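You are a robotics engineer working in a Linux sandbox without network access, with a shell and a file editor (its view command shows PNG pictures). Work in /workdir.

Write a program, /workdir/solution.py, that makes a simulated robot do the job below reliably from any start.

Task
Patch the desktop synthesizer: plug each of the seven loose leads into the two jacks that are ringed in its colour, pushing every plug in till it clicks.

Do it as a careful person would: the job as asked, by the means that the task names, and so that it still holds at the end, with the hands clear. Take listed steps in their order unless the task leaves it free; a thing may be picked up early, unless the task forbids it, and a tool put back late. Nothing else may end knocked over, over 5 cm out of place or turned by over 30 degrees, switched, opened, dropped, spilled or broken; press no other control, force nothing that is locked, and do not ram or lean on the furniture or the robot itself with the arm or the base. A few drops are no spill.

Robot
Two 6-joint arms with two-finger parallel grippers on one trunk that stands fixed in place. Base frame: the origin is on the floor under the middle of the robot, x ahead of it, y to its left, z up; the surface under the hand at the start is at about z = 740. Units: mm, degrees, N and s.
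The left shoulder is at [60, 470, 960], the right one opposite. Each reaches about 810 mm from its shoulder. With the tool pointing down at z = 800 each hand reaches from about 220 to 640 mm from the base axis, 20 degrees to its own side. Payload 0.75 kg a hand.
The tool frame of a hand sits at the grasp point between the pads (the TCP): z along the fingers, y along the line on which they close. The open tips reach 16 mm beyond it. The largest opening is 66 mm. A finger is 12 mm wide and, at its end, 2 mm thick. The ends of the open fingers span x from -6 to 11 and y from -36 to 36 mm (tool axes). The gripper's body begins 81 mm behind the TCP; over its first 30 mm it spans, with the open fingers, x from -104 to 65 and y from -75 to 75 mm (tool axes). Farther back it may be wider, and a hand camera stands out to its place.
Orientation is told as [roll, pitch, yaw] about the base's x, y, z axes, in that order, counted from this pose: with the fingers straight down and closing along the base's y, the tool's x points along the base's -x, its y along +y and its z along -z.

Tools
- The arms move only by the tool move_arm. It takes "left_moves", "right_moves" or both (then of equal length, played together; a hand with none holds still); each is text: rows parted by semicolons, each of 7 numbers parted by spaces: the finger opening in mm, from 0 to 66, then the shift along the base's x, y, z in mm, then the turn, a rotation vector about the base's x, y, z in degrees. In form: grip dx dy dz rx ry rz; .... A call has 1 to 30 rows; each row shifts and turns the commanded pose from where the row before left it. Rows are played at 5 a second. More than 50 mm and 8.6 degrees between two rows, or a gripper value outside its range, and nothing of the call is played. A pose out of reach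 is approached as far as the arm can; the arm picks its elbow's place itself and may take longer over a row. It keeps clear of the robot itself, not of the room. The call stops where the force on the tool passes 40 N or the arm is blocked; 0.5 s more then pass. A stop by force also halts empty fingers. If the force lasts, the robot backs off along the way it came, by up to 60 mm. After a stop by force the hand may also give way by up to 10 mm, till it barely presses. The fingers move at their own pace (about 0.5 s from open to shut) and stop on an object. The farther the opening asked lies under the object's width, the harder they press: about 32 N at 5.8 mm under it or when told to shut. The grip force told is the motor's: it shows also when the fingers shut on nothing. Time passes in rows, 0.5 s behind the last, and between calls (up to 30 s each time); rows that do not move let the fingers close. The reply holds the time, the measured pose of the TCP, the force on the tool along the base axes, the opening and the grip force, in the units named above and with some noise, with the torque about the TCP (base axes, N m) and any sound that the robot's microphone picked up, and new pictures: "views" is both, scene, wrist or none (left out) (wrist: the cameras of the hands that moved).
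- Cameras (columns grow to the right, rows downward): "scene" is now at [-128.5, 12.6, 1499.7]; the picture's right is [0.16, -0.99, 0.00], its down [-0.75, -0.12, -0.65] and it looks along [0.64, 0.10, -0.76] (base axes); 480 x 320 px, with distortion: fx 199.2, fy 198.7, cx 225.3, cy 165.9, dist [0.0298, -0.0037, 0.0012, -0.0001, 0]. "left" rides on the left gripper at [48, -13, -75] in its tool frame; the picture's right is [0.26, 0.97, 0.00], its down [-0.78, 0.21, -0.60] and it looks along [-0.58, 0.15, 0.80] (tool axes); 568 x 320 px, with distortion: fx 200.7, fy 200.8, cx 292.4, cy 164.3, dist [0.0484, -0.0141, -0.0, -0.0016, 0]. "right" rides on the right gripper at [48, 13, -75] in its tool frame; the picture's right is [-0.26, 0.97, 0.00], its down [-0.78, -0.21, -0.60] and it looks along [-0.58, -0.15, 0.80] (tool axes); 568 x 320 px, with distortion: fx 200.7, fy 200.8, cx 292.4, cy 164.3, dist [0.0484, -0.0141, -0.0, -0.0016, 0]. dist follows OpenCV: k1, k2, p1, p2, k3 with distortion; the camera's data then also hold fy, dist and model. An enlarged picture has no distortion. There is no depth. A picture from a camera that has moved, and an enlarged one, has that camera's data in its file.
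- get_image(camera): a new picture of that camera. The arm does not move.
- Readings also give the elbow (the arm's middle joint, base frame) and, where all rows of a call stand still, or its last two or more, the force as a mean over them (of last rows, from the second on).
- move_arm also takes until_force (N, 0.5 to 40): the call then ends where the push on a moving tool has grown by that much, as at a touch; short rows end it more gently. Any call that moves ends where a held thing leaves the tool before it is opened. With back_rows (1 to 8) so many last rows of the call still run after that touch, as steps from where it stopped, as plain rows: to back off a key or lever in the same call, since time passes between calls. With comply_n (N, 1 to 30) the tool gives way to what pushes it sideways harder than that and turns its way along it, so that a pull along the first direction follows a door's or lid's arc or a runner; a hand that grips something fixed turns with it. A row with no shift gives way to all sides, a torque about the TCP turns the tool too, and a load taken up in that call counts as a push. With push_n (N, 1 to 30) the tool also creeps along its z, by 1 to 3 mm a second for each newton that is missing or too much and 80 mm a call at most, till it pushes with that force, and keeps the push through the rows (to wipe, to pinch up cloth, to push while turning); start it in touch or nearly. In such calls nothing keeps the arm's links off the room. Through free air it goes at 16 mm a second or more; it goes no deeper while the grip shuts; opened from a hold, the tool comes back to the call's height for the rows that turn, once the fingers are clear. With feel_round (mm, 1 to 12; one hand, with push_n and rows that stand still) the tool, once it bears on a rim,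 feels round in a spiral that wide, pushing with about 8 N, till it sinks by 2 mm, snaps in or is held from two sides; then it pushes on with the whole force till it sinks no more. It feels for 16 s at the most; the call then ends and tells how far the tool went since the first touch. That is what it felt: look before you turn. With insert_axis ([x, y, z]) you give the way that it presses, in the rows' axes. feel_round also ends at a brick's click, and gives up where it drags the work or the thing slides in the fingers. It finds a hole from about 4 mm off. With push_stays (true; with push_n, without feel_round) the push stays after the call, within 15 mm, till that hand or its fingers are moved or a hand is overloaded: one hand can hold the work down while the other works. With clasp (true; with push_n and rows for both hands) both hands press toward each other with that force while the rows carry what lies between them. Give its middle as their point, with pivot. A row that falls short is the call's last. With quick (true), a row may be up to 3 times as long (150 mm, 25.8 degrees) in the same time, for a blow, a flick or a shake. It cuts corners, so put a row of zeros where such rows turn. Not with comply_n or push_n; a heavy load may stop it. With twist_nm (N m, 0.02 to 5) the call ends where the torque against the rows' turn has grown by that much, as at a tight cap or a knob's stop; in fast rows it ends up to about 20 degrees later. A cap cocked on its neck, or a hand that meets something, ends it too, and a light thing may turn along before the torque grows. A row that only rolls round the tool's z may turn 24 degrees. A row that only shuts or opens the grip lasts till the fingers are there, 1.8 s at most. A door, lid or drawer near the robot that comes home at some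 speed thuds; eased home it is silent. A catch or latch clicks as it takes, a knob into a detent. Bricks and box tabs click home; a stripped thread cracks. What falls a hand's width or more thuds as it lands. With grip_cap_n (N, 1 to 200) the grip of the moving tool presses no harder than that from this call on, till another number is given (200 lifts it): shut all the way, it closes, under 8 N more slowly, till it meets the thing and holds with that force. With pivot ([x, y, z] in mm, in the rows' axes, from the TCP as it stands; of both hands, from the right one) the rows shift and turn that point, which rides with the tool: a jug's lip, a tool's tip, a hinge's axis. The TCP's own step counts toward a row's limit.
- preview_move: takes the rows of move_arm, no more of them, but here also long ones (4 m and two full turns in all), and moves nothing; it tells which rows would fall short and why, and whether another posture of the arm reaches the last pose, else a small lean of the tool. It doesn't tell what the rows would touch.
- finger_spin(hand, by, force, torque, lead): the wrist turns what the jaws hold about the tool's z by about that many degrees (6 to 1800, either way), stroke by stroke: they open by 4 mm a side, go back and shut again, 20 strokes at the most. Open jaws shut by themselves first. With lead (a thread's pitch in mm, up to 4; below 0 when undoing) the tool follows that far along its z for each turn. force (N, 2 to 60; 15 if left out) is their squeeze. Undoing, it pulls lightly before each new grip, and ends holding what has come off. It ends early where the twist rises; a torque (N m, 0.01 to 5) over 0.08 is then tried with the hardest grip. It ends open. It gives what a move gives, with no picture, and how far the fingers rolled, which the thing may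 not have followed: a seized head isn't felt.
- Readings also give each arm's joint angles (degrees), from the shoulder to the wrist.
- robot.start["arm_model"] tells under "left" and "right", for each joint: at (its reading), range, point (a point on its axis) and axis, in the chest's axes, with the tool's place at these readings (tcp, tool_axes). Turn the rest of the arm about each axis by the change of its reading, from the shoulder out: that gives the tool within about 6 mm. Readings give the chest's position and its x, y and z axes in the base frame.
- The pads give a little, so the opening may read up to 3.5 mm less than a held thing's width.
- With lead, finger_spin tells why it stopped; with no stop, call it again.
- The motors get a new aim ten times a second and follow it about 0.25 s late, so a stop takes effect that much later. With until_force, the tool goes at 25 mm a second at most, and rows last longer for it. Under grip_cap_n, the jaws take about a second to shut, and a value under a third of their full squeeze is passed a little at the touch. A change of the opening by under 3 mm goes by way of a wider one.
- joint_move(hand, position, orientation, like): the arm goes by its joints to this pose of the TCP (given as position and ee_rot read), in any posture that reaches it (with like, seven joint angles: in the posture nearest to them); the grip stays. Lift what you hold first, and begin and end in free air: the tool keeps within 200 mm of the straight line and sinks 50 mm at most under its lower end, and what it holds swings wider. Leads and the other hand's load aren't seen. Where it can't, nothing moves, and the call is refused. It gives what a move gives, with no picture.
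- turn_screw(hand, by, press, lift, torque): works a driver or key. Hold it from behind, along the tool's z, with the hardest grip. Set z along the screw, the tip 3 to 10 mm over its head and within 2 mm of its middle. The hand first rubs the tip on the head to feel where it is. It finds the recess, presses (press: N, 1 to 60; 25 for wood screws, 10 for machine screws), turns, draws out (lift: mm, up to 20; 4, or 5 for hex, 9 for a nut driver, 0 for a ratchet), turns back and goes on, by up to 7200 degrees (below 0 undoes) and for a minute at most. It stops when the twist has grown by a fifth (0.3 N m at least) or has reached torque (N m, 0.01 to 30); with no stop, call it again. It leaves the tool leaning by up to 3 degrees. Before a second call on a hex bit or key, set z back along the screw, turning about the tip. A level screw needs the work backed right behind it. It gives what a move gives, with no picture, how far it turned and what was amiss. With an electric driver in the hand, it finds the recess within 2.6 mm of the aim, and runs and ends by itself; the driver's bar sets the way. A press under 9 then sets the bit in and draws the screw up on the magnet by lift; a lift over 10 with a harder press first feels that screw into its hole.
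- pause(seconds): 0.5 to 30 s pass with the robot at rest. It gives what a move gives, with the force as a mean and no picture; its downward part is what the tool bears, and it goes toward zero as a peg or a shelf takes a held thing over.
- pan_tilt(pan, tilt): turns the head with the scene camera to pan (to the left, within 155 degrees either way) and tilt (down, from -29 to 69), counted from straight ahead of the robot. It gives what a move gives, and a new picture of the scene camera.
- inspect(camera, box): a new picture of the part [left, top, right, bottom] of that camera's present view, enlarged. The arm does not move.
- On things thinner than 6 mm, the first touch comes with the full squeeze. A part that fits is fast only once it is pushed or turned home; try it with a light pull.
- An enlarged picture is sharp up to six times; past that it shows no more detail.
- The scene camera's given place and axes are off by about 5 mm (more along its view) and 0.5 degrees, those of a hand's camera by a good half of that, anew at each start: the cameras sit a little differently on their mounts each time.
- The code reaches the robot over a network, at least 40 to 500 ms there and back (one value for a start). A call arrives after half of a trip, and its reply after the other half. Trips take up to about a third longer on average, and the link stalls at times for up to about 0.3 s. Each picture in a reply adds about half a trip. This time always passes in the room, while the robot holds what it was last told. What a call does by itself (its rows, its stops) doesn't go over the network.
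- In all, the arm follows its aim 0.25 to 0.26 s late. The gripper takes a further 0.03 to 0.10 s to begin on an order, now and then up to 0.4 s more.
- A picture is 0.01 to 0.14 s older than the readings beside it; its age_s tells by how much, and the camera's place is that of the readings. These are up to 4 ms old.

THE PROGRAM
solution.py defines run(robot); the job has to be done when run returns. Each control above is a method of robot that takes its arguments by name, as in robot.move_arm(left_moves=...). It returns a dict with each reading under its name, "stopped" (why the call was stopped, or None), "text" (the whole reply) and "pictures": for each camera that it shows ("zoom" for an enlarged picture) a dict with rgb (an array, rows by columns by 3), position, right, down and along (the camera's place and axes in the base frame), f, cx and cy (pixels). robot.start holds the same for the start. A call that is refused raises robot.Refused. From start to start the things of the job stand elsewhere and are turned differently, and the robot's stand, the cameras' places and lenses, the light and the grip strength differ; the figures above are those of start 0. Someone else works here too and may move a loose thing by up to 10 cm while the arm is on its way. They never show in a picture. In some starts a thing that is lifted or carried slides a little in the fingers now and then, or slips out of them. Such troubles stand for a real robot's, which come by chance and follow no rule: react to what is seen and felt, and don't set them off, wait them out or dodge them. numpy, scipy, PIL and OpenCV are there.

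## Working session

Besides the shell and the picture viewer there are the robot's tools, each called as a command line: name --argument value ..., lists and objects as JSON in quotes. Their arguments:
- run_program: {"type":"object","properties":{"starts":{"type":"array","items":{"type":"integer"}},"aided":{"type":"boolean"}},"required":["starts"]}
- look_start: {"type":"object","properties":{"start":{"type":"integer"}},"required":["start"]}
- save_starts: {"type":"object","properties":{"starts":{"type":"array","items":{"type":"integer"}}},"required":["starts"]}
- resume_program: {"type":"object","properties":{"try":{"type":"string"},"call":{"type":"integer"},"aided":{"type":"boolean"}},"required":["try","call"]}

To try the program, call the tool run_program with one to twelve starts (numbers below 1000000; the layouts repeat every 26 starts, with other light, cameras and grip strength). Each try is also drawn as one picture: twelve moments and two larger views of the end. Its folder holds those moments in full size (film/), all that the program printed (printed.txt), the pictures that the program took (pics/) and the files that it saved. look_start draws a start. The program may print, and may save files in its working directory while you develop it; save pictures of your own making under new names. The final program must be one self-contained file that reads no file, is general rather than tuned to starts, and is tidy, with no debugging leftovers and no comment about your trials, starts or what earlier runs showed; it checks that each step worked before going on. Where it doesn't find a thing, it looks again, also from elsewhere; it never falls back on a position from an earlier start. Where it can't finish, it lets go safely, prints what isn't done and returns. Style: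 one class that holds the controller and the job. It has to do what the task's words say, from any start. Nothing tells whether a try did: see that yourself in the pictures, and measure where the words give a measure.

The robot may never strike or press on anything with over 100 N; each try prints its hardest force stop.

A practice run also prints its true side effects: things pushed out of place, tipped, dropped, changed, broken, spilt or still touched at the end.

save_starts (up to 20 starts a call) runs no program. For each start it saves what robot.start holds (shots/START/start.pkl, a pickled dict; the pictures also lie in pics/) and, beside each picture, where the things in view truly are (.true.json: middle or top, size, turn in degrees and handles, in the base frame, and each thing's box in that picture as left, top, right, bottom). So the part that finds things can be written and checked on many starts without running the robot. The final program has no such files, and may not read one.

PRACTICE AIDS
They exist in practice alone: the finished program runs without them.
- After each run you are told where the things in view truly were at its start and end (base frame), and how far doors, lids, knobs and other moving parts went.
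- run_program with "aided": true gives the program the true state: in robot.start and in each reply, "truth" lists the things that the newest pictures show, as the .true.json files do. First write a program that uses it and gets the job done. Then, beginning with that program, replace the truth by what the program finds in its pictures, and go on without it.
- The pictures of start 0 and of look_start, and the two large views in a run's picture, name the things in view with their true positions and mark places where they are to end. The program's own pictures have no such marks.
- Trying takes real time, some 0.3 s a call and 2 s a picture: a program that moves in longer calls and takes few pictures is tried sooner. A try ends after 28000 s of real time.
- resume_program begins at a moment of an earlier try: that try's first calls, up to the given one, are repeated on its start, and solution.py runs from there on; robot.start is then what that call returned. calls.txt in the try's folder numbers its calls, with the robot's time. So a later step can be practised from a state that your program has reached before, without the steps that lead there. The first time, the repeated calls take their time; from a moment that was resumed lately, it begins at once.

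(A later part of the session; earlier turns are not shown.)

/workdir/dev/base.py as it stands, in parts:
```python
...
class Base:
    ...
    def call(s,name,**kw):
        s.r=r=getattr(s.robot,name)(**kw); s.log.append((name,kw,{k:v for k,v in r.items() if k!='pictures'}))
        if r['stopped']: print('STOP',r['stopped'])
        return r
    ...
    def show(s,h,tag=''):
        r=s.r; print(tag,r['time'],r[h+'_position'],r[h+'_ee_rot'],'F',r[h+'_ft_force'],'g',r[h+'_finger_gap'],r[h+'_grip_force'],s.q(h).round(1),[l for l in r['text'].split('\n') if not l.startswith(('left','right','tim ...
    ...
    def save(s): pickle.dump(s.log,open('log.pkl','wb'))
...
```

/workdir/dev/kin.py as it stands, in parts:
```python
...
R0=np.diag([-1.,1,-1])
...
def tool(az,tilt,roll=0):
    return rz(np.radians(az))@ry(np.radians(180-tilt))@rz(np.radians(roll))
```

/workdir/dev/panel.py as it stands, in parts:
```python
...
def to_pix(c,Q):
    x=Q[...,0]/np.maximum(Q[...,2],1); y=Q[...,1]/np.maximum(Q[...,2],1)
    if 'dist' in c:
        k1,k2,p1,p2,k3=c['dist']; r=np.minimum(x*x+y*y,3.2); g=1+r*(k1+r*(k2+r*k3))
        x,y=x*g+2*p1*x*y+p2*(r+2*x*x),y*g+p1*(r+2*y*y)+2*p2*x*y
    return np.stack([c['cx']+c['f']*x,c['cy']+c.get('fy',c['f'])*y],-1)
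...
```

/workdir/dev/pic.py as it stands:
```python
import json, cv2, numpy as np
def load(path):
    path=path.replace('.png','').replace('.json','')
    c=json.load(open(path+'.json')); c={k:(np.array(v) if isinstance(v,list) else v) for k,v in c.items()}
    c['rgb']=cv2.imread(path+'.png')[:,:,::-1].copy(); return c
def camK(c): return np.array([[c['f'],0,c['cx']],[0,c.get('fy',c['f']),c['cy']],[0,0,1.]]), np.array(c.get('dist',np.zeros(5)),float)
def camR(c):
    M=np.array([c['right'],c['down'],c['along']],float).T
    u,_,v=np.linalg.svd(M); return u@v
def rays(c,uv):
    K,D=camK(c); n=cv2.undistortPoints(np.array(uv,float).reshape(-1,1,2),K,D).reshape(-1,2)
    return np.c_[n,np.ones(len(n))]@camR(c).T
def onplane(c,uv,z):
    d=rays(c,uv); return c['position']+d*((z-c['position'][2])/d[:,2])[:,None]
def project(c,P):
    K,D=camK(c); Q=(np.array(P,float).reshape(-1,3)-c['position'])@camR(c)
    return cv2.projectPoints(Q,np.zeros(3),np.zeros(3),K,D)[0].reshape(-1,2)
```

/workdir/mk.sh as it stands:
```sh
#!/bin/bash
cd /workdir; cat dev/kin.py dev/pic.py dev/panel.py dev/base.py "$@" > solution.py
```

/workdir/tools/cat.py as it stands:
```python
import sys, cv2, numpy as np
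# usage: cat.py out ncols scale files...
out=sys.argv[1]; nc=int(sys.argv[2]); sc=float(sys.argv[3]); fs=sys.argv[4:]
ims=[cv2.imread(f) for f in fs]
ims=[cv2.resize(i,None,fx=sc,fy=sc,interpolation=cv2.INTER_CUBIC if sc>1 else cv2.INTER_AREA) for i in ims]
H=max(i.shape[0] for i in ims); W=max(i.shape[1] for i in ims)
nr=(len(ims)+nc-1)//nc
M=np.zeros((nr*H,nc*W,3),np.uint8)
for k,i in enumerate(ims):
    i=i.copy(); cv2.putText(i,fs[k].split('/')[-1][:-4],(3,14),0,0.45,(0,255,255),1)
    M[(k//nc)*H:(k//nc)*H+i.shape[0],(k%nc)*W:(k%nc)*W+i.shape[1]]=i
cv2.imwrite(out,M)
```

```bash
cd /workdir; cat runs/014_start0/out.txt; ls runs/014_start0/pics; tail -12 runs/014_start0/calls.txt; python3 -c "
import pickle
L=pickle.load(open('runs/014_start0/log.pkl','rb'))
for n,k,r in L: print(n,k); print(r['text'])
"
```

```text
  track 63 [254.     0.1   -0.09] panel [445.57   3.15 777.68] [0.6  1.42 8.09]
  TIP [ 0.35 -1.95  0.04] [ 0.61 -0.25]
 62.8 [473.8, -81.8, 814.1] [0.1, -47.1, -24.9] F [0.6, -1.7, 5.3] g 9.2 31.9 [-60.2  58.9  53.4  46.4  35.9 -66.1] []
STOP stopped in row 2 (left hand): it sank and bears again, or is held from two sides; the commanded pose is now the measured one
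  track 74 [291.     0.13  -0.12] panel [446.62   3.53 778.01] [0.66 1.25 8.38]
  TIP [ -0.34   0.31 -14.05] [ 2.21 -1.51]
 69.1 [472.6, -78.5, 800.0] [0.0, -49.3, -24.3] F [-0.7, -0.2, 1.3] g 9.2 31.8 [-60.5  59.4  56.5  54.4  33.4 -75. ] ['the left tool went since the first touch: [-2.3, 2.9, -14.3]', 'heard: snap', 'stopped in row 2 (left hand): it sank and bears again, or is held from two sides; the commanded pose is now the measured one']
dict_keys(['stopped', 'text', 'time', 'left_position', 'left_ee_rot', 'left_ft_force', 'left_mean force', 'left_wrist_torque', 'left_finger_gap', 'left_grip_force', 'left_joint angles', 'left_elbow', 'right_position', 'right_ee_rot', 'right_ft_force', 'right_mean force', 'right_wrist_torque', 'right_finger_gap', 'right_grip_force', 'right_joint angles', 'right_elbow', "left joints allow a turn about the tool's z of", 'the left tool went since the first touch', 'chest position', 'chest axes', 'head pan, tilt', 'heard', 'stopped in row 2 (left hand)', 'pictures'])
  track 73 [280.     0.15  -0.12] panel [447.22   3.32 777.6 ] [0.69 1.21 8.44]
  TIP [  1.16  -1.04 -14.14] [ 3.17 -2.07]
 71.5 [474.0, -79.4, 799.5] [0.1, -50.4, -24.1] F [-16.1, 22.7, 18.4] g 9.2 32.5 [-60.7  59.8  56.2  56.8  33.4 -77.2] []
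  track 73 [288.     0.15  -0.12] panel [447.14   3.06 777.64] [0.7  1.25 8.48]
  TIP [  1.95  -1.69 -14.24] [ 3.55 -2.28]
 73.7 [475.0, -80.0, 799.2] [0.2, -50.8, -24.0] F [-16.7, 23.4, 22.5] g 9.3 31.9 [-60.7  60.1  56.   57.6  33.4 -78. ] []
062_left.json
062_left.png
063_left.json
063_left.png
065_left.json
065_left.png
067_right.json
067_right.png
068_zoom.json
068_zoom.png
069_left.json
069_left.png
070_right.json
070_right.png
071_zoom.json
071_zoom.png
072_left.json
072_left.png
073_right.json
073_right.png
074_zoom.json
074_zoom.png
46 60.4 s move_arm
47 61.9 s move_arm
48 62.8 s move_arm
49 69.1 s move_arm
50 69.5 s get_image
51 69.8 s inspect
52 71.5 s move_arm
53 71.8 s get_image
54 72.0 s inspect
55 73.7 s move_arm
56 74.1 s get_image
57 74.3 s inspect
move_arm {'left_moves': '0.0 0 0 0 0 0 0', 'views': 'wrist'}
time: 62.8
left_position: [473.8, -81.8, 814.1]
left_ee_rot: [0.1, -47.1, -24.9]
left_ft_force: [0.6, -1.7, 5.3]
left_mean force: [-0.26, -2.14, 5.23]
left_wrist_torque: [0.18, 0.08, 0.05]
left_finger_gap: 9.2
left_grip_force: 31.9
left_joint angles: [60.2, 58.9, 0.0, 53.3, -46.4, 35.9, 66.1]
left_elbow: [202.9, 219.9, 1064.1]
right_position: [392.6, -249.9, 929.1]
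right_ee_rot: [2.7, -53.0, 63.2]
right_ft_force: [-0.1, -0.7, 2.0]
right_mean force: [-0.61, -0.04, 1.75]
right_wrist_torque: [0.0, 0.06, 0.0]
right_finger_gap: 66.0
right_grip_force: 0.1
right_joint angles: [15.3, 0.9, 0.0, 133.4, 82.5, 39.0, -115.4]
right_elbow: [122.0, -453.0, 1259.2]
left joints allow a turn about the tool's z of: [240.0, -110.0]
chest position: [-0.1, 0.2, 959.9]
chest axes: [[1.0, 0.0, 0.0002], [0.0, 1.0, -0.0001], [-0.0002, 0.0001, 1.0]]
head pan, tilt: [-0.1, 52.1]
move_arm {'left_moves': '0.0 0 0 0 0 0 0;0.0 0 0 0 0 0 0', 'views': 'wrist', 'push_n': 12, 'feel_round': 5, 'insert_axis': [0, 0, -1]}
time: 69.1
left_position: [472.6, -78.5, 800.0]
left_ee_rot: [0.0, -49.3, -24.3]
left_ft_force: [-0.7, -0.2, 1.3]
left_mean force: [-0.97, 0.9, 9.09]
left_wrist_torque: [-0.02, 0.05, -0.1]
left_finger_gap: 9.2
left_grip_force: 31.8
left_joint angles: [60.5, 59.4, 0.0, 56.5, -54.4, 33.4, 74.9]
left_elbow: [202.3, 219.0, 1060.9]
right_position: [392.1, -250.1, 928.6]
right_ee_rot: [2.7, -52.9, 63.3]
right_ft_force: [-0.6, 0.0, -1.3]
right_mean force: [-0.5, 0.02, 1.6]
right_wrist_torque: [0.07, 0.0, 0.04]
right_finger_gap: 66.0
right_grip_force: 0.0
right_joint angles: [15.3, 1.0, 0.0, 133.4, 82.4, 38.9, -115.3]
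right_elbow: [122.0, -453.0, 1259.2]
left joints allow a turn about the tool's z of: [250.0, -100.0]
the left tool went since the first touch: [-2.3, 2.9, -14.3]
chest position: [-0.1, 0.2, 959.9]
chest axes: [[1.0, 0.0, 0.0001], [0.0, 1.0, -0.0001], [-0.0001, 0.0001, 1.0]]
head pan, tilt: [-0.1, 52.1]
heard: snap
stopped in row 2 (left hand): it sank and bears again, or is held from two sides; the commanded pose is now the measured one
move_arm {'left_moves': '0.0 0 0 0 0 0 0;0.0 0 0 0 0 0 0;0.0 0 0 0 0 0 0;0.0 0 0 0 0 0 0;0.0 0 0 0 0 0 0', 'views': 'wrist', 'push_n': 14, 'insert_axis': [0, 0, -1]}
time: 71.5
left_position: [474.0, -79.4, 799.5]
left_ee_rot: [0.1, -50.4, -24.1]
left_ft_force: [-16.1, 22.7, 18.4]
left_mean force: [-10.13, 13.95, 11.77]
left_wrist_torque: [0.17, 0.04, -0.05]
left_finger_gap: 9.2
left_grip_force: 32.5
left_joint angles: [60.7, 59.9, 0.0, 56.2, -56.7, 33.4, 77.2]
left_elbow: [201.9, 218.0, 1059.0]
right_position: [392.1, -250.1, 928.6]
right_ee_rot: [2.7, -52.9, 63.3]
right_ft_force: [0.2, -0.1, -0.7]
right_mean force: [-0.68, -0.34, -1.14]
right_wrist_torque: [0.06, -0.02, 0.04]
right_finger_gap: 66.0
right_grip_force: 0.0
right_joint angles: [15.3, 1.0, 0.0, 133.4, 82.4, 38.9, -115.3]
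right_elbow: [122.0, -453.0, 1259.2]
left joints allow a turn about the tool's z of: [250.0, -90.0]
chest position: [-0.5, 0.5, 959.9]
chest axes: [[1.0, 0.0, 0.0006], [0.0, 1.0, -0.0005], [-0.0006, 0.0005, 1.0]]
head pan, tilt: [-0.1, 52.1]
move_arm {'left_moves': '0.0 0 0 0 0 0 0;0.0 0 0 0 0 0 0;0.0 0 0 0 0 0 0;0.0 0 0 0 0 0 0;0.0 0 0 0 0 0 0', 'views': 'wrist', 'push_n': 20, 'insert_axis': [0, 0, -1]}
time: 73.7
left_position: [475.0, -80.0, 799.2]
left_ee_rot: [0.2, -50.8, -24.0]
left_ft_force: [-16.7, 23.4, 22.5]
left_mean force: [-16.47, 22.82, 20.37]
left_wrist_torque: [0.3, 0.0, -0.02]
left_finger_gap: 9.3
left_grip_force: 31.9
left_joint angles: [60.7, 60.1, 0.0, 56.1, -57.6, 33.4, 78.0]
left_elbow: [202.0, 216.9, 1057.8]
right_position: [392.2, -250.0, 928.7]
right_ee_rot: [2.7, -52.9, 63.3]
right_ft_force: [0.4, 0.1, -1.6]
right_mean force: [-0.22, -0.08, -1.13]
right_wrist_torque: [0.06, -0.04, 0.06]
right_finger_gap: 66.0
right_grip_force: 0.0
right_joint angles: [15.3, 1.0, 0.0, 133.4, 82.3, 38.9, -115.3]
right_elbow: [122.0, -453.0, 1259.2]
left joints allow a turn about the tool's z of: [250.0, -90.0]
chest position: [-0.7, 0.6, 960.0]
chest axes: [[1.0, 0.0, 0.0007], [0.0, 1.0, -0.0005], [-0.0007, 0.0005, 1.0]]
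head pan, tilt: [-0.1, 52.1]
```

```bash
cd /workdir; P=runs/014_start0/pics; python3 tools/cat.py tmp/a.png 2 1.2 $P/062_left.png $P/063_left.png $P/068_zoom.png $P/074_zoom.png
```

```text
(no output)
```

View /workdir/tmp/a.png

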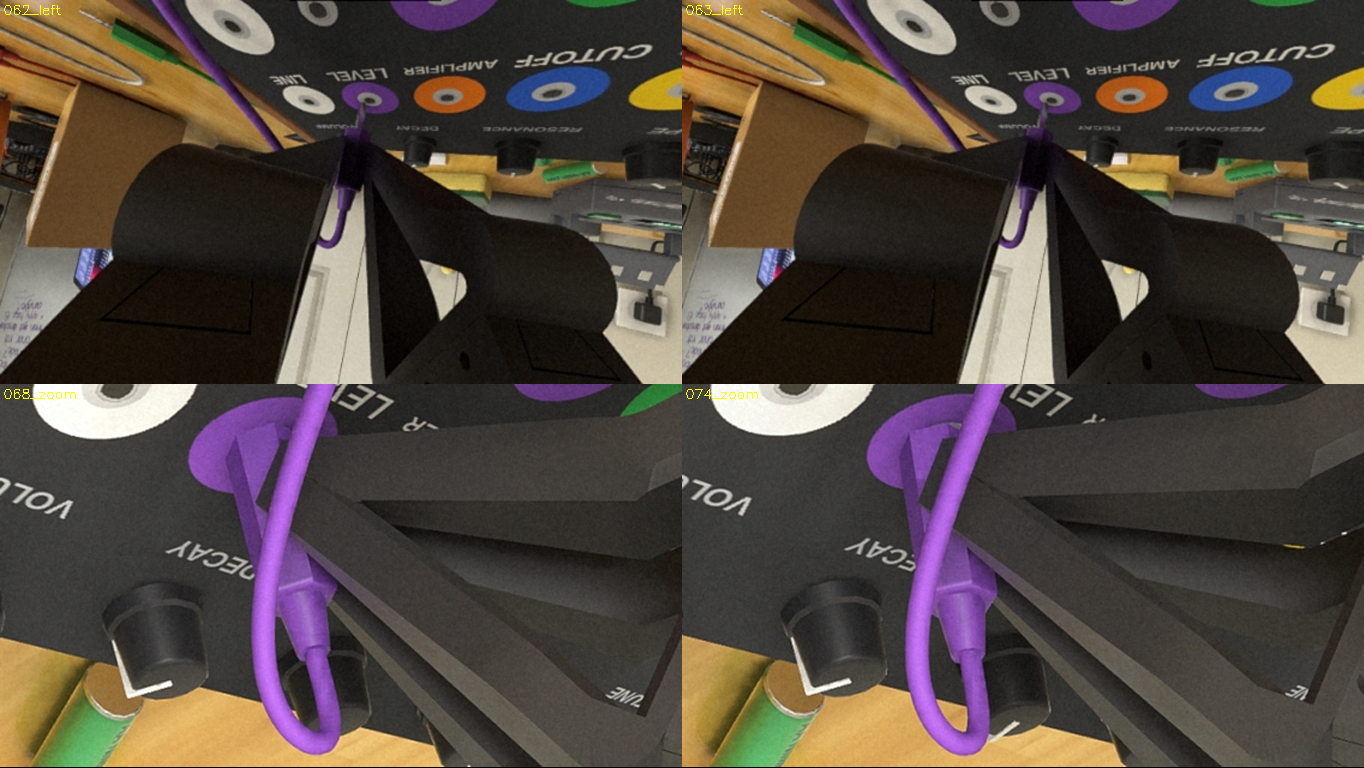

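View /workdir/start0/pics/000_scene.png

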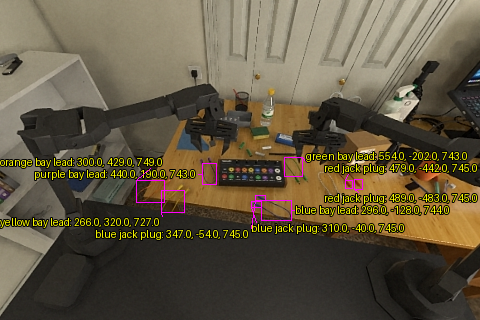

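```bash
cd /workdir; cat > dev/e9.py <<'EOF'
def run(robot):
    b=Base(robot)
    for h,sg in (('left',1),('right',-1)):
        R=tool(0,10,0)
        e=Rot.from_matrix(R@R0).as_euler('xyz',degrees=True)
        b.call('joint_move',hand=h,position=[360,sg*470,1040],orientation=e.tolist()); b.show(h)
    r=b.call('pan_tilt',pan=0,tilt=52); c=r['pictures']['scene']
    out={'scene':c,'truth':r.get('truth'),'tiles':[]}
    for x in (310,540):
        for y in (440,140,-160,-460) if x<400 else (400,60,-280,-600):
            u,v=project(c,[x,y,745])[0]
            z=robot.inspect(camera='scene',box=[int(u-42),int(v-28),int(u+42),int(v+28)])
            out['tiles'].append(z['pictures']['zoom'])
    pickle.dump(out,open('survey.pkl','wb')); b.save()
EOF
./mk.sh dev/e9.py
```

```text
(no output)
```

run_program --starts '[0,3,4,5,7,9,11,14,18,22]' --aided true

```text
start 0: the program ran to its end; ended at 6 s after 11 calls; force stops 0; side effects: none; picture: runs/015_start0/film.png
truly, at the start (base frame, mm): red jack plug middle [489.0, -483.0, 745.0], turned -162.0 degrees; red jack plug middle [479.0, -442.0, 745.0], turned -123.0 degrees; yellow bay lead middle [266.0, 320.0, 727.0]; yellow jack plug middle [347.0, 301.0, 745.0], turned -32.0 degrees; yellow jack plug middle [330.0, 264.0, 745.0], turned 157.0 degrees; green bay lead middle [554.0, -202.0, 743.0]; green jack plug middle [482.0, -256.0, 745.0], turned -172.0 degrees; green jack plug middle [466.0, -219.0, 745.0], turned -166.0 degrees; blue bay lead middle [296.0, -128.0, 744.0]; blue jack plug middle [310.0, -40.0, 745.0], turned 30.0 degrees; blue jack plug middle [347.0, -54.0, 745.0], turned 44.0 degrees; purple bay lead middle [440.0, 190.0, 743.0]; purple jack plug middle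 [510.0, 245.0, 745.0], turned 2.0 degrees; purple jack plug middle [527.0, 209.0, 745.0], turned 14.0 degrees; orange bay lead middle [300.0, 429.0, 749.0]; orange jack plug middle [386.0, 405.0, 745.0], turned -62.0 degrees
truly, at the end (base frame, mm): red bay lead middle [565.0, -430.0, 743.0]; red jack plug middle [489.0, -483.0, 745.0], turned -162.0 degrees; red jack plug middle [479.0, -442.0, 745.0], turned -123.0 degrees; yellow bay lead middle [266.0, 320.0, 727.0]; yellow jack plug middle [347.0, 301.0, 745.0], turned -32.0 degrees; yellow jack plug middle [330.0, 264.0, 745.0], turned 157.0 degrees; green bay lead middle [554.0, -202.0, 743.0]; green jack plug middle [482.0, -256.0, 745.0], turned -172.0 degrees; green jack plug middle [466.0, -219.0, 745.0], turned -166.0 degrees; blue bay lead middle [296.0, -128.0, 744.0]; blue jack plug middle [310.0, -40.0, 745.0], turned 30.0 degrees; blue jack plug middle [347.0, -54.0, 745.0], turned 44.0 degrees; purple bay lead middle [440.0, 190.0, 743.0]; purple jack plug middle [510.0, 245.0, 745.0], turned 2.0 degrees; purple jack plug middle [527.0, 209.0, 745.0], turned 14.0 degrees; orange bay lead middle [300.0, 429.0, 749.0]

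start 3: the program ran to its end; ended at 6 s after 11 calls; force stops 0; side effects: none; picture: runs/015_start3/film.png
truly, at the start (base frame, mm): red bay lead middle [535.0, -437.0, 743.0]; red jack plug middle [444.0, -434.0, 746.0], turned -15.0 degrees; red jack plug middle [456.0, -392.0, 745.0], turned 151.0 degrees; yellow bay lead middle [310.0, 345.0, 750.0]; yellow jack plug middle [400.0, 345.0, 745.0], turned -46.0 degrees; yellow jack plug middle [391.0, 306.0, 745.0], turned -43.0 degrees; green bay lead middle [536.0, -307.0, 750.0]; green jack plug middle [449.0, -328.0, 745.0], turned 148.0 degrees; green jack plug middle [449.0, -288.0, 745.0], turned 150.0 degrees; blue bay lead middle [294.0, 31.0, 744.0]; blue jack plug middle [330.0, 113.0, 745.0], turned 16.0 degrees; blue jack plug middle [362.0, 90.0, 745.0], turned 29.0 degrees; purple bay lead middle [370.0, 207.0, 743.0]; purple jack plug middle [457.0, 228.0, 745.0], turned -21.0 degrees; purple jack plug middle [458.0, 188.0, 745.0], turned -9.0 degrees; orange bay lead middle [291.0, 458.0, 745.0]
truly, at the end (base frame, mm): red bay lead middle [535.0, -437.0, 743.0]; red jack plug middle [444.0, -434.0, 746.0], turned -15.0 degrees; red jack plug middle [456.0, -392.0, 745.0], turned 151.0 degrees; yellow bay lead middle [310.0, 345.0, 750.0]; yellow jack plug middle [400.0, 345.0, 745.0], turned -46.0 degrees; yellow jack plug middle [391.0, 306.0, 745.0], turned -43.0 degrees; green bay lead middle [536.0, -307.0, 750.0]; green jack plug middle [449.0, -328.0, 745.0], turned 148.0 degrees; green jack plug middle [449.0, -288.0, 745.0], turned 150.0 degrees; blue bay lead middle [294.0, 31.0, 744.0]; blue jack plug middle [330.0, 113.0, 745.0], turned 16.0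 degrees; blue jack plug middle [362.0, 90.0, 745.0], turned 29.0 degrees; purple bay lead middle [370.0, 207.0, 743.0]; purple jack plug middle [457.0, 228.0, 745.0], turned -21.0 degrees; purple jack plug middle [458.0, 188.0, 745.0], turned -9.0 degrees; orange bay lead middle [291.0, 458.0, 745.0]

start 4: the program ran to its end; ended at 7 s after 11 calls; force stops 0; side effects: none; picture: runs/015_start4/film.png
truly, at the start (base frame, mm): red bay lead middle [451.0, -591.0, 744.0]; red jack plug middle [365.0, -565.0, 745.0], turned 113.0 degrees; red jack plug middle [385.0, -530.0, 745.0], turned 126.0 degrees; yellow bay lead middle [453.0, 257.0, 750.0]; yellow jack plug middle [542.0, 245.0, 745.0], turned -26.0 degrees; green bay lead middle [559.0, -357.0, 750.0]; green jack plug middle [474.0, -386.0, 745.0], turned 153.0 degrees; green jack plug middle [469.0, -347.0, 745.0], turned 56.0 degrees; blue bay lead middle [368.0, -116.0, 744.0]; blue jack plug middle [327.0, -36.0, 745.0], turned 66.0 degrees; blue jack plug middle [366.0, -26.0, 745.0], turned 80.0 degrees; purple bay lead middle [274.0, 136.0, 736.0]; purple jack plug middle [360.0, 149.0, 745.0], turned 3.0 degrees; purple jack plug middle [359.0, 109.0, 745.0], turned -6.0 degrees; orange bay lead middle [284.0, 280.0, 747.0]; orange jack plug middle [368.0, 312.0, 745.0], turned -28.0 degrees
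truly, at the end (base frame, mm): red bay lead middle [451.0, -591.0, 744.0]; red jack plug middle [365.0, -565.0, 745.0], turned 113.0 degrees; red jack plug middle [385.0, -530.0, 745.0], turned 126.0 degrees; yellow bay lead middle [453.0, 257.0, 750.0]; yellow jack plug middle [542.0, 245.0, 745.0], turned -26.0 degrees; green bay lead middle [559.0, -357.0, 750.0]; green jack plug middle [474.0, -386.0, 745.0], turned 153.0 degrees; green jack plug middle [469.0, -347.0, 745.0], turned 56.0 degrees; blue bay lead middle [368.0, -116.0, 744.0]; blue jack plug middle [327.0, -36.0, 745.0], turned 66.0 degrees; blue jack plug middle [366.0, -26.0, 745.0], turned 80.0 degrees; purple bay lead middle [274.0, 136.0, 736.0]; purple jack plug middle [360.0, 149.0, 745.0], turned 3.0 degrees; purple jack plug middle [359.0, 109.0, 745.0], turned -6.0 degrees; orange bay lead middle [284.0, 280.0, 747.0]; orange jack plug middle [368.0, 312.0, 745.0], turned -28.0 degrees

start 5: the program ran to its end; ended at 7 s after 11 calls; force stops 0; side effects: none; picture: runs/015_start5/film.png
truly, at the start (base frame, mm): red bay lead middle [388.0, -447.0, 744.0]; red jack plug middle [312.0, -495.0, 745.0], turned 162.0 degrees; red jack plug middle [299.0, -457.0, 745.0], turned 176.0 degrees; yellow bay lead middle [404.0, 297.0, 751.0]; yellow jack plug middle [486.0, 332.0, 745.0], turned -22.0 degrees; yellow jack plug middle [492.0, 293.0, 745.0], turned -41.0 degrees; green bay lead middle [485.0, -210.0, 750.0]; green jack plug middle [415.0, -266.0, 745.0], turned 173.0 degrees; green jack plug middle [398.0, -230.0, 745.0], turned 174.0 degrees; blue bay lead middle [296.0, -73.0, 744.0]; blue jack plug middle [256.0, 7.0, 745.0], turned 66.0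 degrees; blue jack plug middle [295.0, 17.0, 745.0], turned 79.0 degrees; purple bay lead middle [263.0, 182.0, 743.0]; purple jack plug middle [347.0, 213.0, 745.0], turned -6.0 degrees; purple jack plug middle [353.0, 174.0, 745.0], turned 4.0 degrees; orange bay lead middle [338.0, 253.0, 748.0]
truly, at the end (base frame, mm): red bay lead middle [388.0, -447.0, 744.0]; red jack plug middle [312.0, -495.0, 745.0], turned 162.0 degrees; red jack plug middle [299.0, -457.0, 745.0], turned 176.0 degrees; yellow bay lead middle [404.0, 297.0, 751.0]; yellow jack plug middle [486.0, 332.0, 745.0], turned -22.0 degrees; yellow jack plug middle [492.0, 293.0, 745.0], turned -41.0 degrees; green bay lead middle [485.0, -210.0, 750.0]; green jack plug middle [415.0, -266.0, 745.0], turned 173.0 degrees; green jack plug middle [398.0, -230.0, 745.0], turned 174.0 degrees; blue bay lead middle [296.0, -73.0, 744.0]; blue jack plug middle [256.0, 7.0, 745.0], turned 66.0 degrees; blue jack plug middle [295.0, 17.0, 745.0], turned 79.0 degrees; purple bay lead middle [263.0, 182.0, 743.0]; purple jack plug middle [347.0, 213.0, 745.0], turned -6.0 degrees; purple jack plug middle [353.0, 174.0, 745.0], turned 4.0 degrees; orange bay lead middle [338.0, 253.0, 748.0]

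start 7: the program ran to its end; ended at 6 s after 11 calls; force stops 0; side effects: none; picture: runs/015_start7/film.png
truly, at the start (base frame, mm): red bay lead middle [432.0, -573.0, 744.0]; red jack plug middle [342.0, -564.0, 745.0], turned 125.0 degrees; red jack plug middle [355.0, -526.0, 745.0], turned 138.0 degrees; yellow bay lead middle [457.0, 243.0, 749.0]; yellow jack plug middle [546.0, 254.0, 745.0], turned -13.0 degrees; green bay lead middle [518.0, -340.0, 750.0]; green jack plug middle [438.0, -381.0, 745.0], turned 161.0 degrees; green jack plug middle [429.0, -342.0, 745.0], turned 162.0 degrees; blue bay lead middle [324.0, -134.0, 744.0]; blue jack plug middle [305.0, -47.0, 745.0], turned 51.0 degrees; blue jack plug middle [345.0, -47.0, 745.0], turned 65.0 degrees; purple bay lead middle [358.0, 207.0, 743.0]; purple jack plug middle [439.0, 170.0, 745.0], turned -60.0 degrees; purple jack plug middle [416.0, 138.0, 745.0], turned -46.0 degrees; orange bay lead middle [342.0, 303.0, 751.0]; orange jack plug middle [412.0, 358.0, 745.0], turned -2.0 degrees
truly, at the end (base frame, mm): red bay lead middle [432.0, -573.0, 744.0]; red jack plug middle [342.0, -564.0, 745.0], turned 125.0 degrees; red jack plug middle [355.0, -526.0, 745.0], turned 138.0 degrees; yellow bay lead middle [457.0, 243.0, 749.0]; yellow jack plug middle [546.0, 254.0, 745.0], turned -13.0 degrees; green bay lead middle [518.0, -340.0, 750.0]; green jack plug middle [438.0, -381.0, 745.0], turned 161.0 degrees; green jack plug middle [429.0, -342.0, 745.0], turned 162.0 degrees; blue bay lead middle [324.0, -134.0, 744.0]; blue jack plug middle [305.0, -47.0, 745.0], turned 51.0 degrees; blue jack plug middle [345.0, -47.0, 745.0], turned 65.0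 degrees; purple bay lead middle [358.0, 207.0, 743.0]; purple jack plug middle [439.0, 170.0, 745.0], turned -60.0 degrees; purple jack plug middle [416.0, 138.0, 745.0], turned -46.0 degrees; orange bay lead middle [342.0, 303.0, 751.0]; orange jack plug middle [412.0, 358.0, 745.0], turned -2.0 degrees

start 9: the program ran to its end; ended at 6 s after 11 calls; force stops 0; side effects: none; picture: runs/015_start9/film.png
truly, at the start (base frame, mm): red jack plug middle [471.0, -469.0, 745.0], turned -164.0 degrees; red jack plug middle [464.0, -429.0, 745.0], turned -179.0 degrees; yellow bay lead middle [442.0, 265.0, 750.0]; yellow jack plug middle [499.0, 334.0, 745.0], turned 5.0 degrees; yellow jack plug middle [523.0, 302.0, 745.0], turned 6.0 degrees; green bay lead middle [534.0, -297.0, 743.0]; green jack plug middle [444.0, -304.0, 745.0], turned 87.0 degrees; green jack plug middle [454.0, -247.0, 745.0], turned 75.0 degrees; blue bay lead middle [305.0, 25.0, 744.0]; blue jack plug middle [316.0, 114.0, 745.0], turned 32.0 degrees; blue jack plug middle [354.0, 100.0, 745.0], turned 45.0 degrees; purple bay lead middle [254.0, 196.0, 711.0]; purple jack plug middle [325.0, 207.0, 745.0], turned 175.0 degrees; purple jack plug middle [322.0, 167.0, 745.0], turned 176.0 degrees; orange bay lead middle [414.0, 388.0, 751.0]; white bay lead middle [426.0, -305.0, 743.0]
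truly, at the end (base frame, mm): red bay lead middle [554.0, -432.0, 743.0]; red jack plug middle [471.0, -469.0, 745.0], turned -164.0 degrees; red jack plug middle [464.0, -429.0, 745.0], turned -179.0 degrees; yellow bay lead middle [442.0, 265.0, 750.0]; yellow jack plug middle [499.0, 334.0, 745.0], turned 5.0 degrees; yellow jack plug middle [523.0, 302.0, 745.0], turned 6.0 degrees; green bay lead middle [534.0, -297.0, 743.0]; green jack plug middle [444.0, -304.0, 745.0], turned 87.0 degrees; green jack plug middle [454.0, -247.0, 745.0], turned 75.0 degrees; blue bay lead middle [305.0, 25.0, 744.0]; blue jack plug middle [316.0, 114.0, 745.0], turned 32.0 degrees; blue jack plug middle [354.0, 100.0, 745.0], turned 45.0 degrees; purple bay lead middle [254.0, 196.0, 711.0]; purple jack plug middle [325.0, 207.0, 745.0], turned 175.0 degrees; purple jack plug middle [322.0, 167.0, 745.0], turned 176.0 degrees; orange bay lead middle [414.0, 388.0, 751.0]

start 11: the program ran to its end; ended at 11 s after 11 calls; force stops 0; side effects: none; picture: runs/015_start11/film.png
truly, at the start (base frame, mm): red bay lead middle [461.0, -419.0, 743.0]; red jack plug middle [381.0, -458.0, 745.0], turned 165.0 degrees; red jack plug middle [371.0, -419.0, 745.0], turned 178.0 degrees; yellow bay lead middle [389.0, 345.0, 750.0]; yellow jack plug middle [477.0, 359.0, 745.0], turned -39.0 degrees; yellow jack plug middle [475.0, 320.0, 745.0], turned -35.0 degrees; green bay lead middle [529.0, -207.0, 743.0]; green jack plug middle [447.0, -243.0, 745.0], turned 164.0 degrees; green jack plug middle [439.0, -204.0, 745.0], turned 168.0 degrees; blue bay lead middle [255.0, -79.0, 744.0]; blue jack plug middle [267.0, 10.0, 745.0], turned 32.0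 degrees; blue jack plug middle [305.0, -4.0, 745.0], turned 45.0 degrees; purple jack plug middle [273.0, 231.0, 745.0], turned 171.0 degrees; purple jack plug middle [267.0, 192.0, 745.0], turned 173.0 degrees; orange bay lead middle [406.0, 373.0, 748.0]; orange jack plug middle [466.0, 439.0, 745.0], turned 0.0 degrees
truly, at the end (base frame, mm): red bay lead middle [461.0, -419.0, 743.0]; red jack plug middle [381.0, -458.0, 745.0], turned 165.0 degrees; red jack plug middle [371.0, -419.0, 745.0], turned 178.0 degrees; yellow bay lead middle [389.0, 345.0, 750.0]; yellow jack plug middle [477.0, 359.0, 745.0], turned -39.0 degrees; yellow jack plug middle [475.0, 320.0, 745.0], turned -35.0 degrees; green bay lead middle [529.0, -207.0, 743.0]; green jack plug middle [447.0, -243.0, 745.0], turned 164.0 degrees; green jack plug middle [439.0, -204.0, 745.0], turned 168.0 degrees; blue bay lead middle [255.0, -79.0, 744.0]; blue jack plug middle [267.0, 10.0, 745.0], turned 32.0 degrees; blue jack plug middle [305.0, -4.0, 745.0], turned 45.0 degrees; purple jack plug middle [273.0, 231.0, 745.0], turned 171.0 degrees; purple jack plug middle [267.0, 192.0, 745.0], turned 173.0 degrees; orange bay lead middle [406.0, 373.0, 748.0]; orange jack plug middle [466.0, 439.0, 745.0], turned 0.0 degrees

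start 14: the program ran to its end; ended at 11 s after 11 calls; force stops 0; side effects: none; picture: runs/015_start14/film.png
truly, at the start (base frame, mm): red bay lead middle [522.0, -568.0, 744.0]; red jack plug middle [452.0, -625.0, 745.0], turned 169.0 degrees; red jack plug middle [434.0, -589.0, 745.0], turned -177.0 degrees; yellow bay lead middle [504.0, 116.0, 750.0]; yellow jack plug middle [576.0, 170.0, 745.0], turned -8.0 degrees; yellow jack plug middle [591.0, 133.0, 745.0], turned -7.0 degrees; green bay lead middle [458.0, -387.0, 750.0]; green jack plug middle [373.0, -417.0, 745.0], turned 154.0 degrees; green jack plug middle [369.0, -377.0, 745.0], turned 155.0 degrees; blue bay lead middle [377.0, -110.0, 744.0]; blue jack plug middle [352.0, -24.0, 745.0], turned 56.0 degrees; blue jack plug middle [392.0, -21.0, 745.0], turned 69.0 degrees; purple bay lead middle [315.0, 96.0, 728.0]; purple jack plug middle [398.0, 91.0, 745.0], turned 3.0 degrees; purple jack plug middle [388.0, 52.0, 745.0], turned 165.0 degrees; orange bay lead middle [336.0, 256.0, 748.0]
truly, at the end (base frame, mm): red bay lead middle [522.0, -568.0, 744.0]; red jack plug middle [452.0, -625.0, 745.0], turned 169.0 degrees; red jack plug middle [434.0, -589.0, 745.0], turned -177.0 degrees; yellow bay lead middle [504.0, 116.0, 750.0]; yellow jack plug middle [576.0, 170.0, 745.0], turned -8.0 degrees; yellow jack plug middle [591.0, 133.0, 745.0], turned -7.0 degrees; green bay lead middle [458.0, -387.0, 750.0]; green jack plug middle [373.0, -417.0, 745.0], turned 154.0 degrees; green jack plug middle [369.0, -377.0, 745.0], turned 155.0 degrees; blue bay lead middle [377.0, -110.0, 744.0]; blue jack plug middle [352.0, -24.0, 745.0], turned 56.0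 degrees; blue jack plug middle [392.0, -21.0, 745.0], turned 69.0 degrees; purple bay lead middle [315.0, 96.0, 728.0]; purple jack plug middle [398.0, 91.0, 745.0], turned 3.0 degrees; purple jack plug middle [388.0, 52.0, 745.0], turned 165.0 degrees; orange bay lead middle [336.0, 256.0, 748.0]

start 18: the program ran to its end; ended at 5 s after 11 calls; force stops 0; side effects: none; picture: runs/015_start18/film.png
truly, at the start (base frame, mm): red bay lead middle [477.0, -457.0, 744.0]; red jack plug middle [398.0, -408.0, 745.0], turned 120.0 degrees; red jack plug middle [432.0, -381.0, 745.0], turned 125.0 degrees; yellow bay lead middle [449.0, 324.0, 750.0]; yellow jack plug middle [536.0, 345.0, 745.0], turned -32.0 degrees; yellow jack plug middle [536.0, 305.0, 745.0], turned -31.0 degrees; green bay lead middle [514.0, -278.0, 751.0]; green jack plug middle [434.0, -243.0, 745.0], turned 118.0 degrees; green jack plug middle [456.0, -209.0, 745.0], turned 142.0 degrees; blue bay lead middle [324.0, -100.0, 744.0]; blue jack plug middle [314.0, -11.0, 745.0], turned 46.0 degrees; blue jack plug middle [353.0, -15.0, 745.0], turned 59.0 degrees; purple bay lead middle [432.0, 224.0, 743.0]; purple jack plug middle [513.0, 261.0, 745.0], turned -10.0 degrees; purple jack plug middle [522.0, 222.0, 745.0], turned 1.0 degrees; orange bay lead middle [336.0, 439.0, 751.0]
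truly, at the end (base frame, mm): red bay lead middle [477.0, -457.0, 744.0]; red jack plug middle [398.0, -408.0, 745.0], turned 120.0 degrees; red jack plug middle [432.0, -381.0, 745.0], turned 125.0 degrees; yellow bay lead middle [449.0, 324.0, 750.0]; yellow jack plug middle [536.0, 305.0, 745.0], turned -31.0 degrees; green bay lead middle [514.0, -278.0, 751.0]; green jack plug middle [434.0, -243.0, 745.0], turned 118.0 degrees; green jack plug middle [456.0, -209.0, 745.0], turned 142.0 degrees; blue bay lead middle [324.0, -100.0, 744.0]; blue jack plug middle [314.0, -11.0, 745.0], turned 46.0 degrees; blue jack plug middle [353.0, -15.0, 745.0], turned 59.0 degrees; purple bay lead middle [432.0, 224.0, 743.0]; purple jack plug middle [513.0, 261.0, 745.0], turned -10.0 degrees; purple jack plug middle [522.0, 222.0, 745.0], turned 1.0 degrees; orange bay lead middle [336.0, 439.0, 751.0]; orange jack plug middle [422.0, 458.0, 745.0], turned -26.0 degrees

start 22: the program ran to its end; ended at 5 s after 11 calls; force stops 0; side effects: none; picture: runs/015_start22/film.png
truly, at the start (base frame, mm): red bay lead middle [382.0, -404.0, 744.0]; red jack plug middle [311.0, -460.0, 745.0], turned 168.0 degrees; red jack plug middle [294.0, -423.0, 745.0], turned -179.0 degrees; yellow bay lead middle [383.0, 381.0, 749.0]; yellow jack plug middle [470.0, 364.0, 745.0], turned -58.0 degrees; yellow jack plug middle [454.0, 328.0, 745.0], turned -55.0 degrees; green bay lead middle [379.0, -167.0, 743.0]; green jack plug middle [299.0, -206.0, 745.0], turned 175.0 degrees; green jack plug middle [289.0, -167.0, 745.0], turned 179.0 degrees; blue bay lead middle [271.0, -45.0, 744.0]; blue jack plug middle [251.0, 42.0, 745.0], turned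 52.0 degrees; blue jack plug middle [291.0, 42.0, 745.0], turned 65.0 degrees; purple bay lead middle [308.0, 282.0, 743.0]; purple jack plug middle [397.0, 276.0, 745.0], turned -39.0 degrees; purple jack plug middle [386.0, 237.0, 745.0], turned -27.0 degrees; orange bay lead middle [363.0, 418.0, 750.0]
truly, at the end (base frame, mm): red bay lead middle [382.0, -404.0, 744.0]; red jack plug middle [311.0, -460.0, 745.0], turned 168.0 degrees; red jack plug middle [294.0, -423.0, 745.0], turned -179.0 degrees; yellow bay lead middle [383.0, 381.0, 749.0]; yellow jack plug middle [470.0, 364.0, 745.0], turned -58.0 degrees; yellow jack plug middle [454.0, 328.0, 745.0], turned -55.0 degrees; green bay lead middle [379.0, -167.0, 743.0]; green jack plug middle [299.0, -206.0, 745.0], turned 175.0 degrees; green jack plug middle [289.0, -167.0, 745.0], turned 179.0 degrees; blue bay lead middle [271.0, -45.0, 744.0]; blue jack plug middle [251.0, 42.0, 745.0], turned 52.0 degrees; purple bay lead middle [308.0, 282.0, 743.0]; purple jack plug middle [397.0, 276.0, 745.0], turned -39.0 degrees; purple jack plug middle [386.0, 237.0, 745.0], turned -27.0 degrees; orange bay lead middle [363.0, 418.0, 750.0]; orange jack plug middle [444.0, 457.0, 745.0], turned -18.0 degrees
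```

```bash
cd /workdir; cat > tools/mosaic.py <<'EOF'
import sys,pickle,numpy as np,cv2
exec(open('dev/kin.py').read()); exec(open('dev/pic.py').read()); exec(open('dev/panel.py').read())
def mosaic(S,res=1.0,z=745):
    xs=np.arange(720,150,-res); ys=np.arange(620,-760,-res)
    X,Y=np.meshgrid(xs,ys,indexing='ij'); P=np.stack([X,Y,0*X+z],-1)
    out=np.zeros(X.shape+(3,),np.uint8)
    for c in [S['scene']]+S['tiles']:
        uv=to_pix(c,(P-c['position'])@camR(c)).astype(np.float32)
        H,W=c['rgb'].shape[:2]; ok=(uv[...,0]>0)&(uv[...,0]<W-1)&(uv[...,1]>0)&(uv[...,1]<H-1)
        im=cv2.remap(c['rgb'],uv[...,0],uv[...,1],cv2.INTER_LINEAR); out[ok]=im[ok]
    return out
if __name__=='__main__':
    ims=[]
    for s in sys.argv[2:]:
        S=pickle.load(open(f'runs/015_start{s}/survey.pkl','rb')); m=mosaic(S)[:,:,::-1].copy()
        cv2.putText(m,s,(5,25),0,0.9,(0,255,255),2); ims.append(m)
    cv2.imwrite(sys.argv[1],np.vstack(ims))
EOF
python3 tools/mosaic.py tmp/a.png 0 3; python3 tools/mosaic.py tmp/b.png 5 14; cat runs/015_start0/out.txt; python3 -c "
import pickle
S=pickle.load(open('runs/015_start0/survey.pkl','rb')); print(S['truth'][:2], len(S['truth'])); t=S['tiles'][0]; print({k:(v if k!='rgb' else v.shape) for k,v in t.items()}); print({k:(v if k!='rgb' else v.shape) for k,v in S['scene'].items()})"
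```

```text
 1.8 [360.3, 469.1, 1034.3] [-0.1, -8.6, 0.1] F [6.7, -0.6, 2.0] g 66.0 0.0 [ -0.1 -16.4 112.7  -0.1  75.2  -0.2] []
 3.4 [360.8, -468.4, 1034.4] [0.0, -8.7, -0.1] F [7.1, 0.2, 3.1] g 66.0 0.0 [  0.4 -16.4 112.6  -0.   75.    0.4] []
[{'name': 'red jack plug', 'centre': [489.0, -483.0, 745.0], 'size': [10.0, 12.0, 47.0], 'yaw': -162.0, 'tilt': 90, 'foot_top_z': [740.0, 751.0]}, {'name': 'red jack plug', 'centre': [479.0, -442.0, 745.0], 'size': [10.0, 12.0, 47.0], 'yaw': -123.0, 'tilt': 90, 'foot_top_z': [740.0, 750.0]}] 16
{'position': array([-129.7,   -0. , 1496.7]), 'right': array([-4.e-04, -1.e+00,  0.e+00]), 'down': array([-7.880e-01,  3.000e-04, -6.157e-01]), 'along': array([ 6.157e-01, -2.000e-04, -7.880e-01]), 'f': 1140.6, 'cx': 824.4, 'cy': 5.6, 'age_s': 0.042, 'rgb': (320, 480, 3)}
{'position': array([-129.7,   -0. , 1496.7]), 'right': array([-3.e-04, -1.e+00,  0.e+00]), 'down': array([-7.880e-01,  2.000e-04, -6.157e-01]), 'along': array([ 6.157e-01, -2.000e-04, -7.880e-01]), 'f': 199.2, 'cx': 225.3, 'cy': 165.9, 'fy': 198.7, 'dist': array([ 0.0298, -0.0037,  0.0012, -0.0001,  0.    ]), 'model': 'radial', 'age_s': 0.019, 'rgb': (320, 480, 3)}
```

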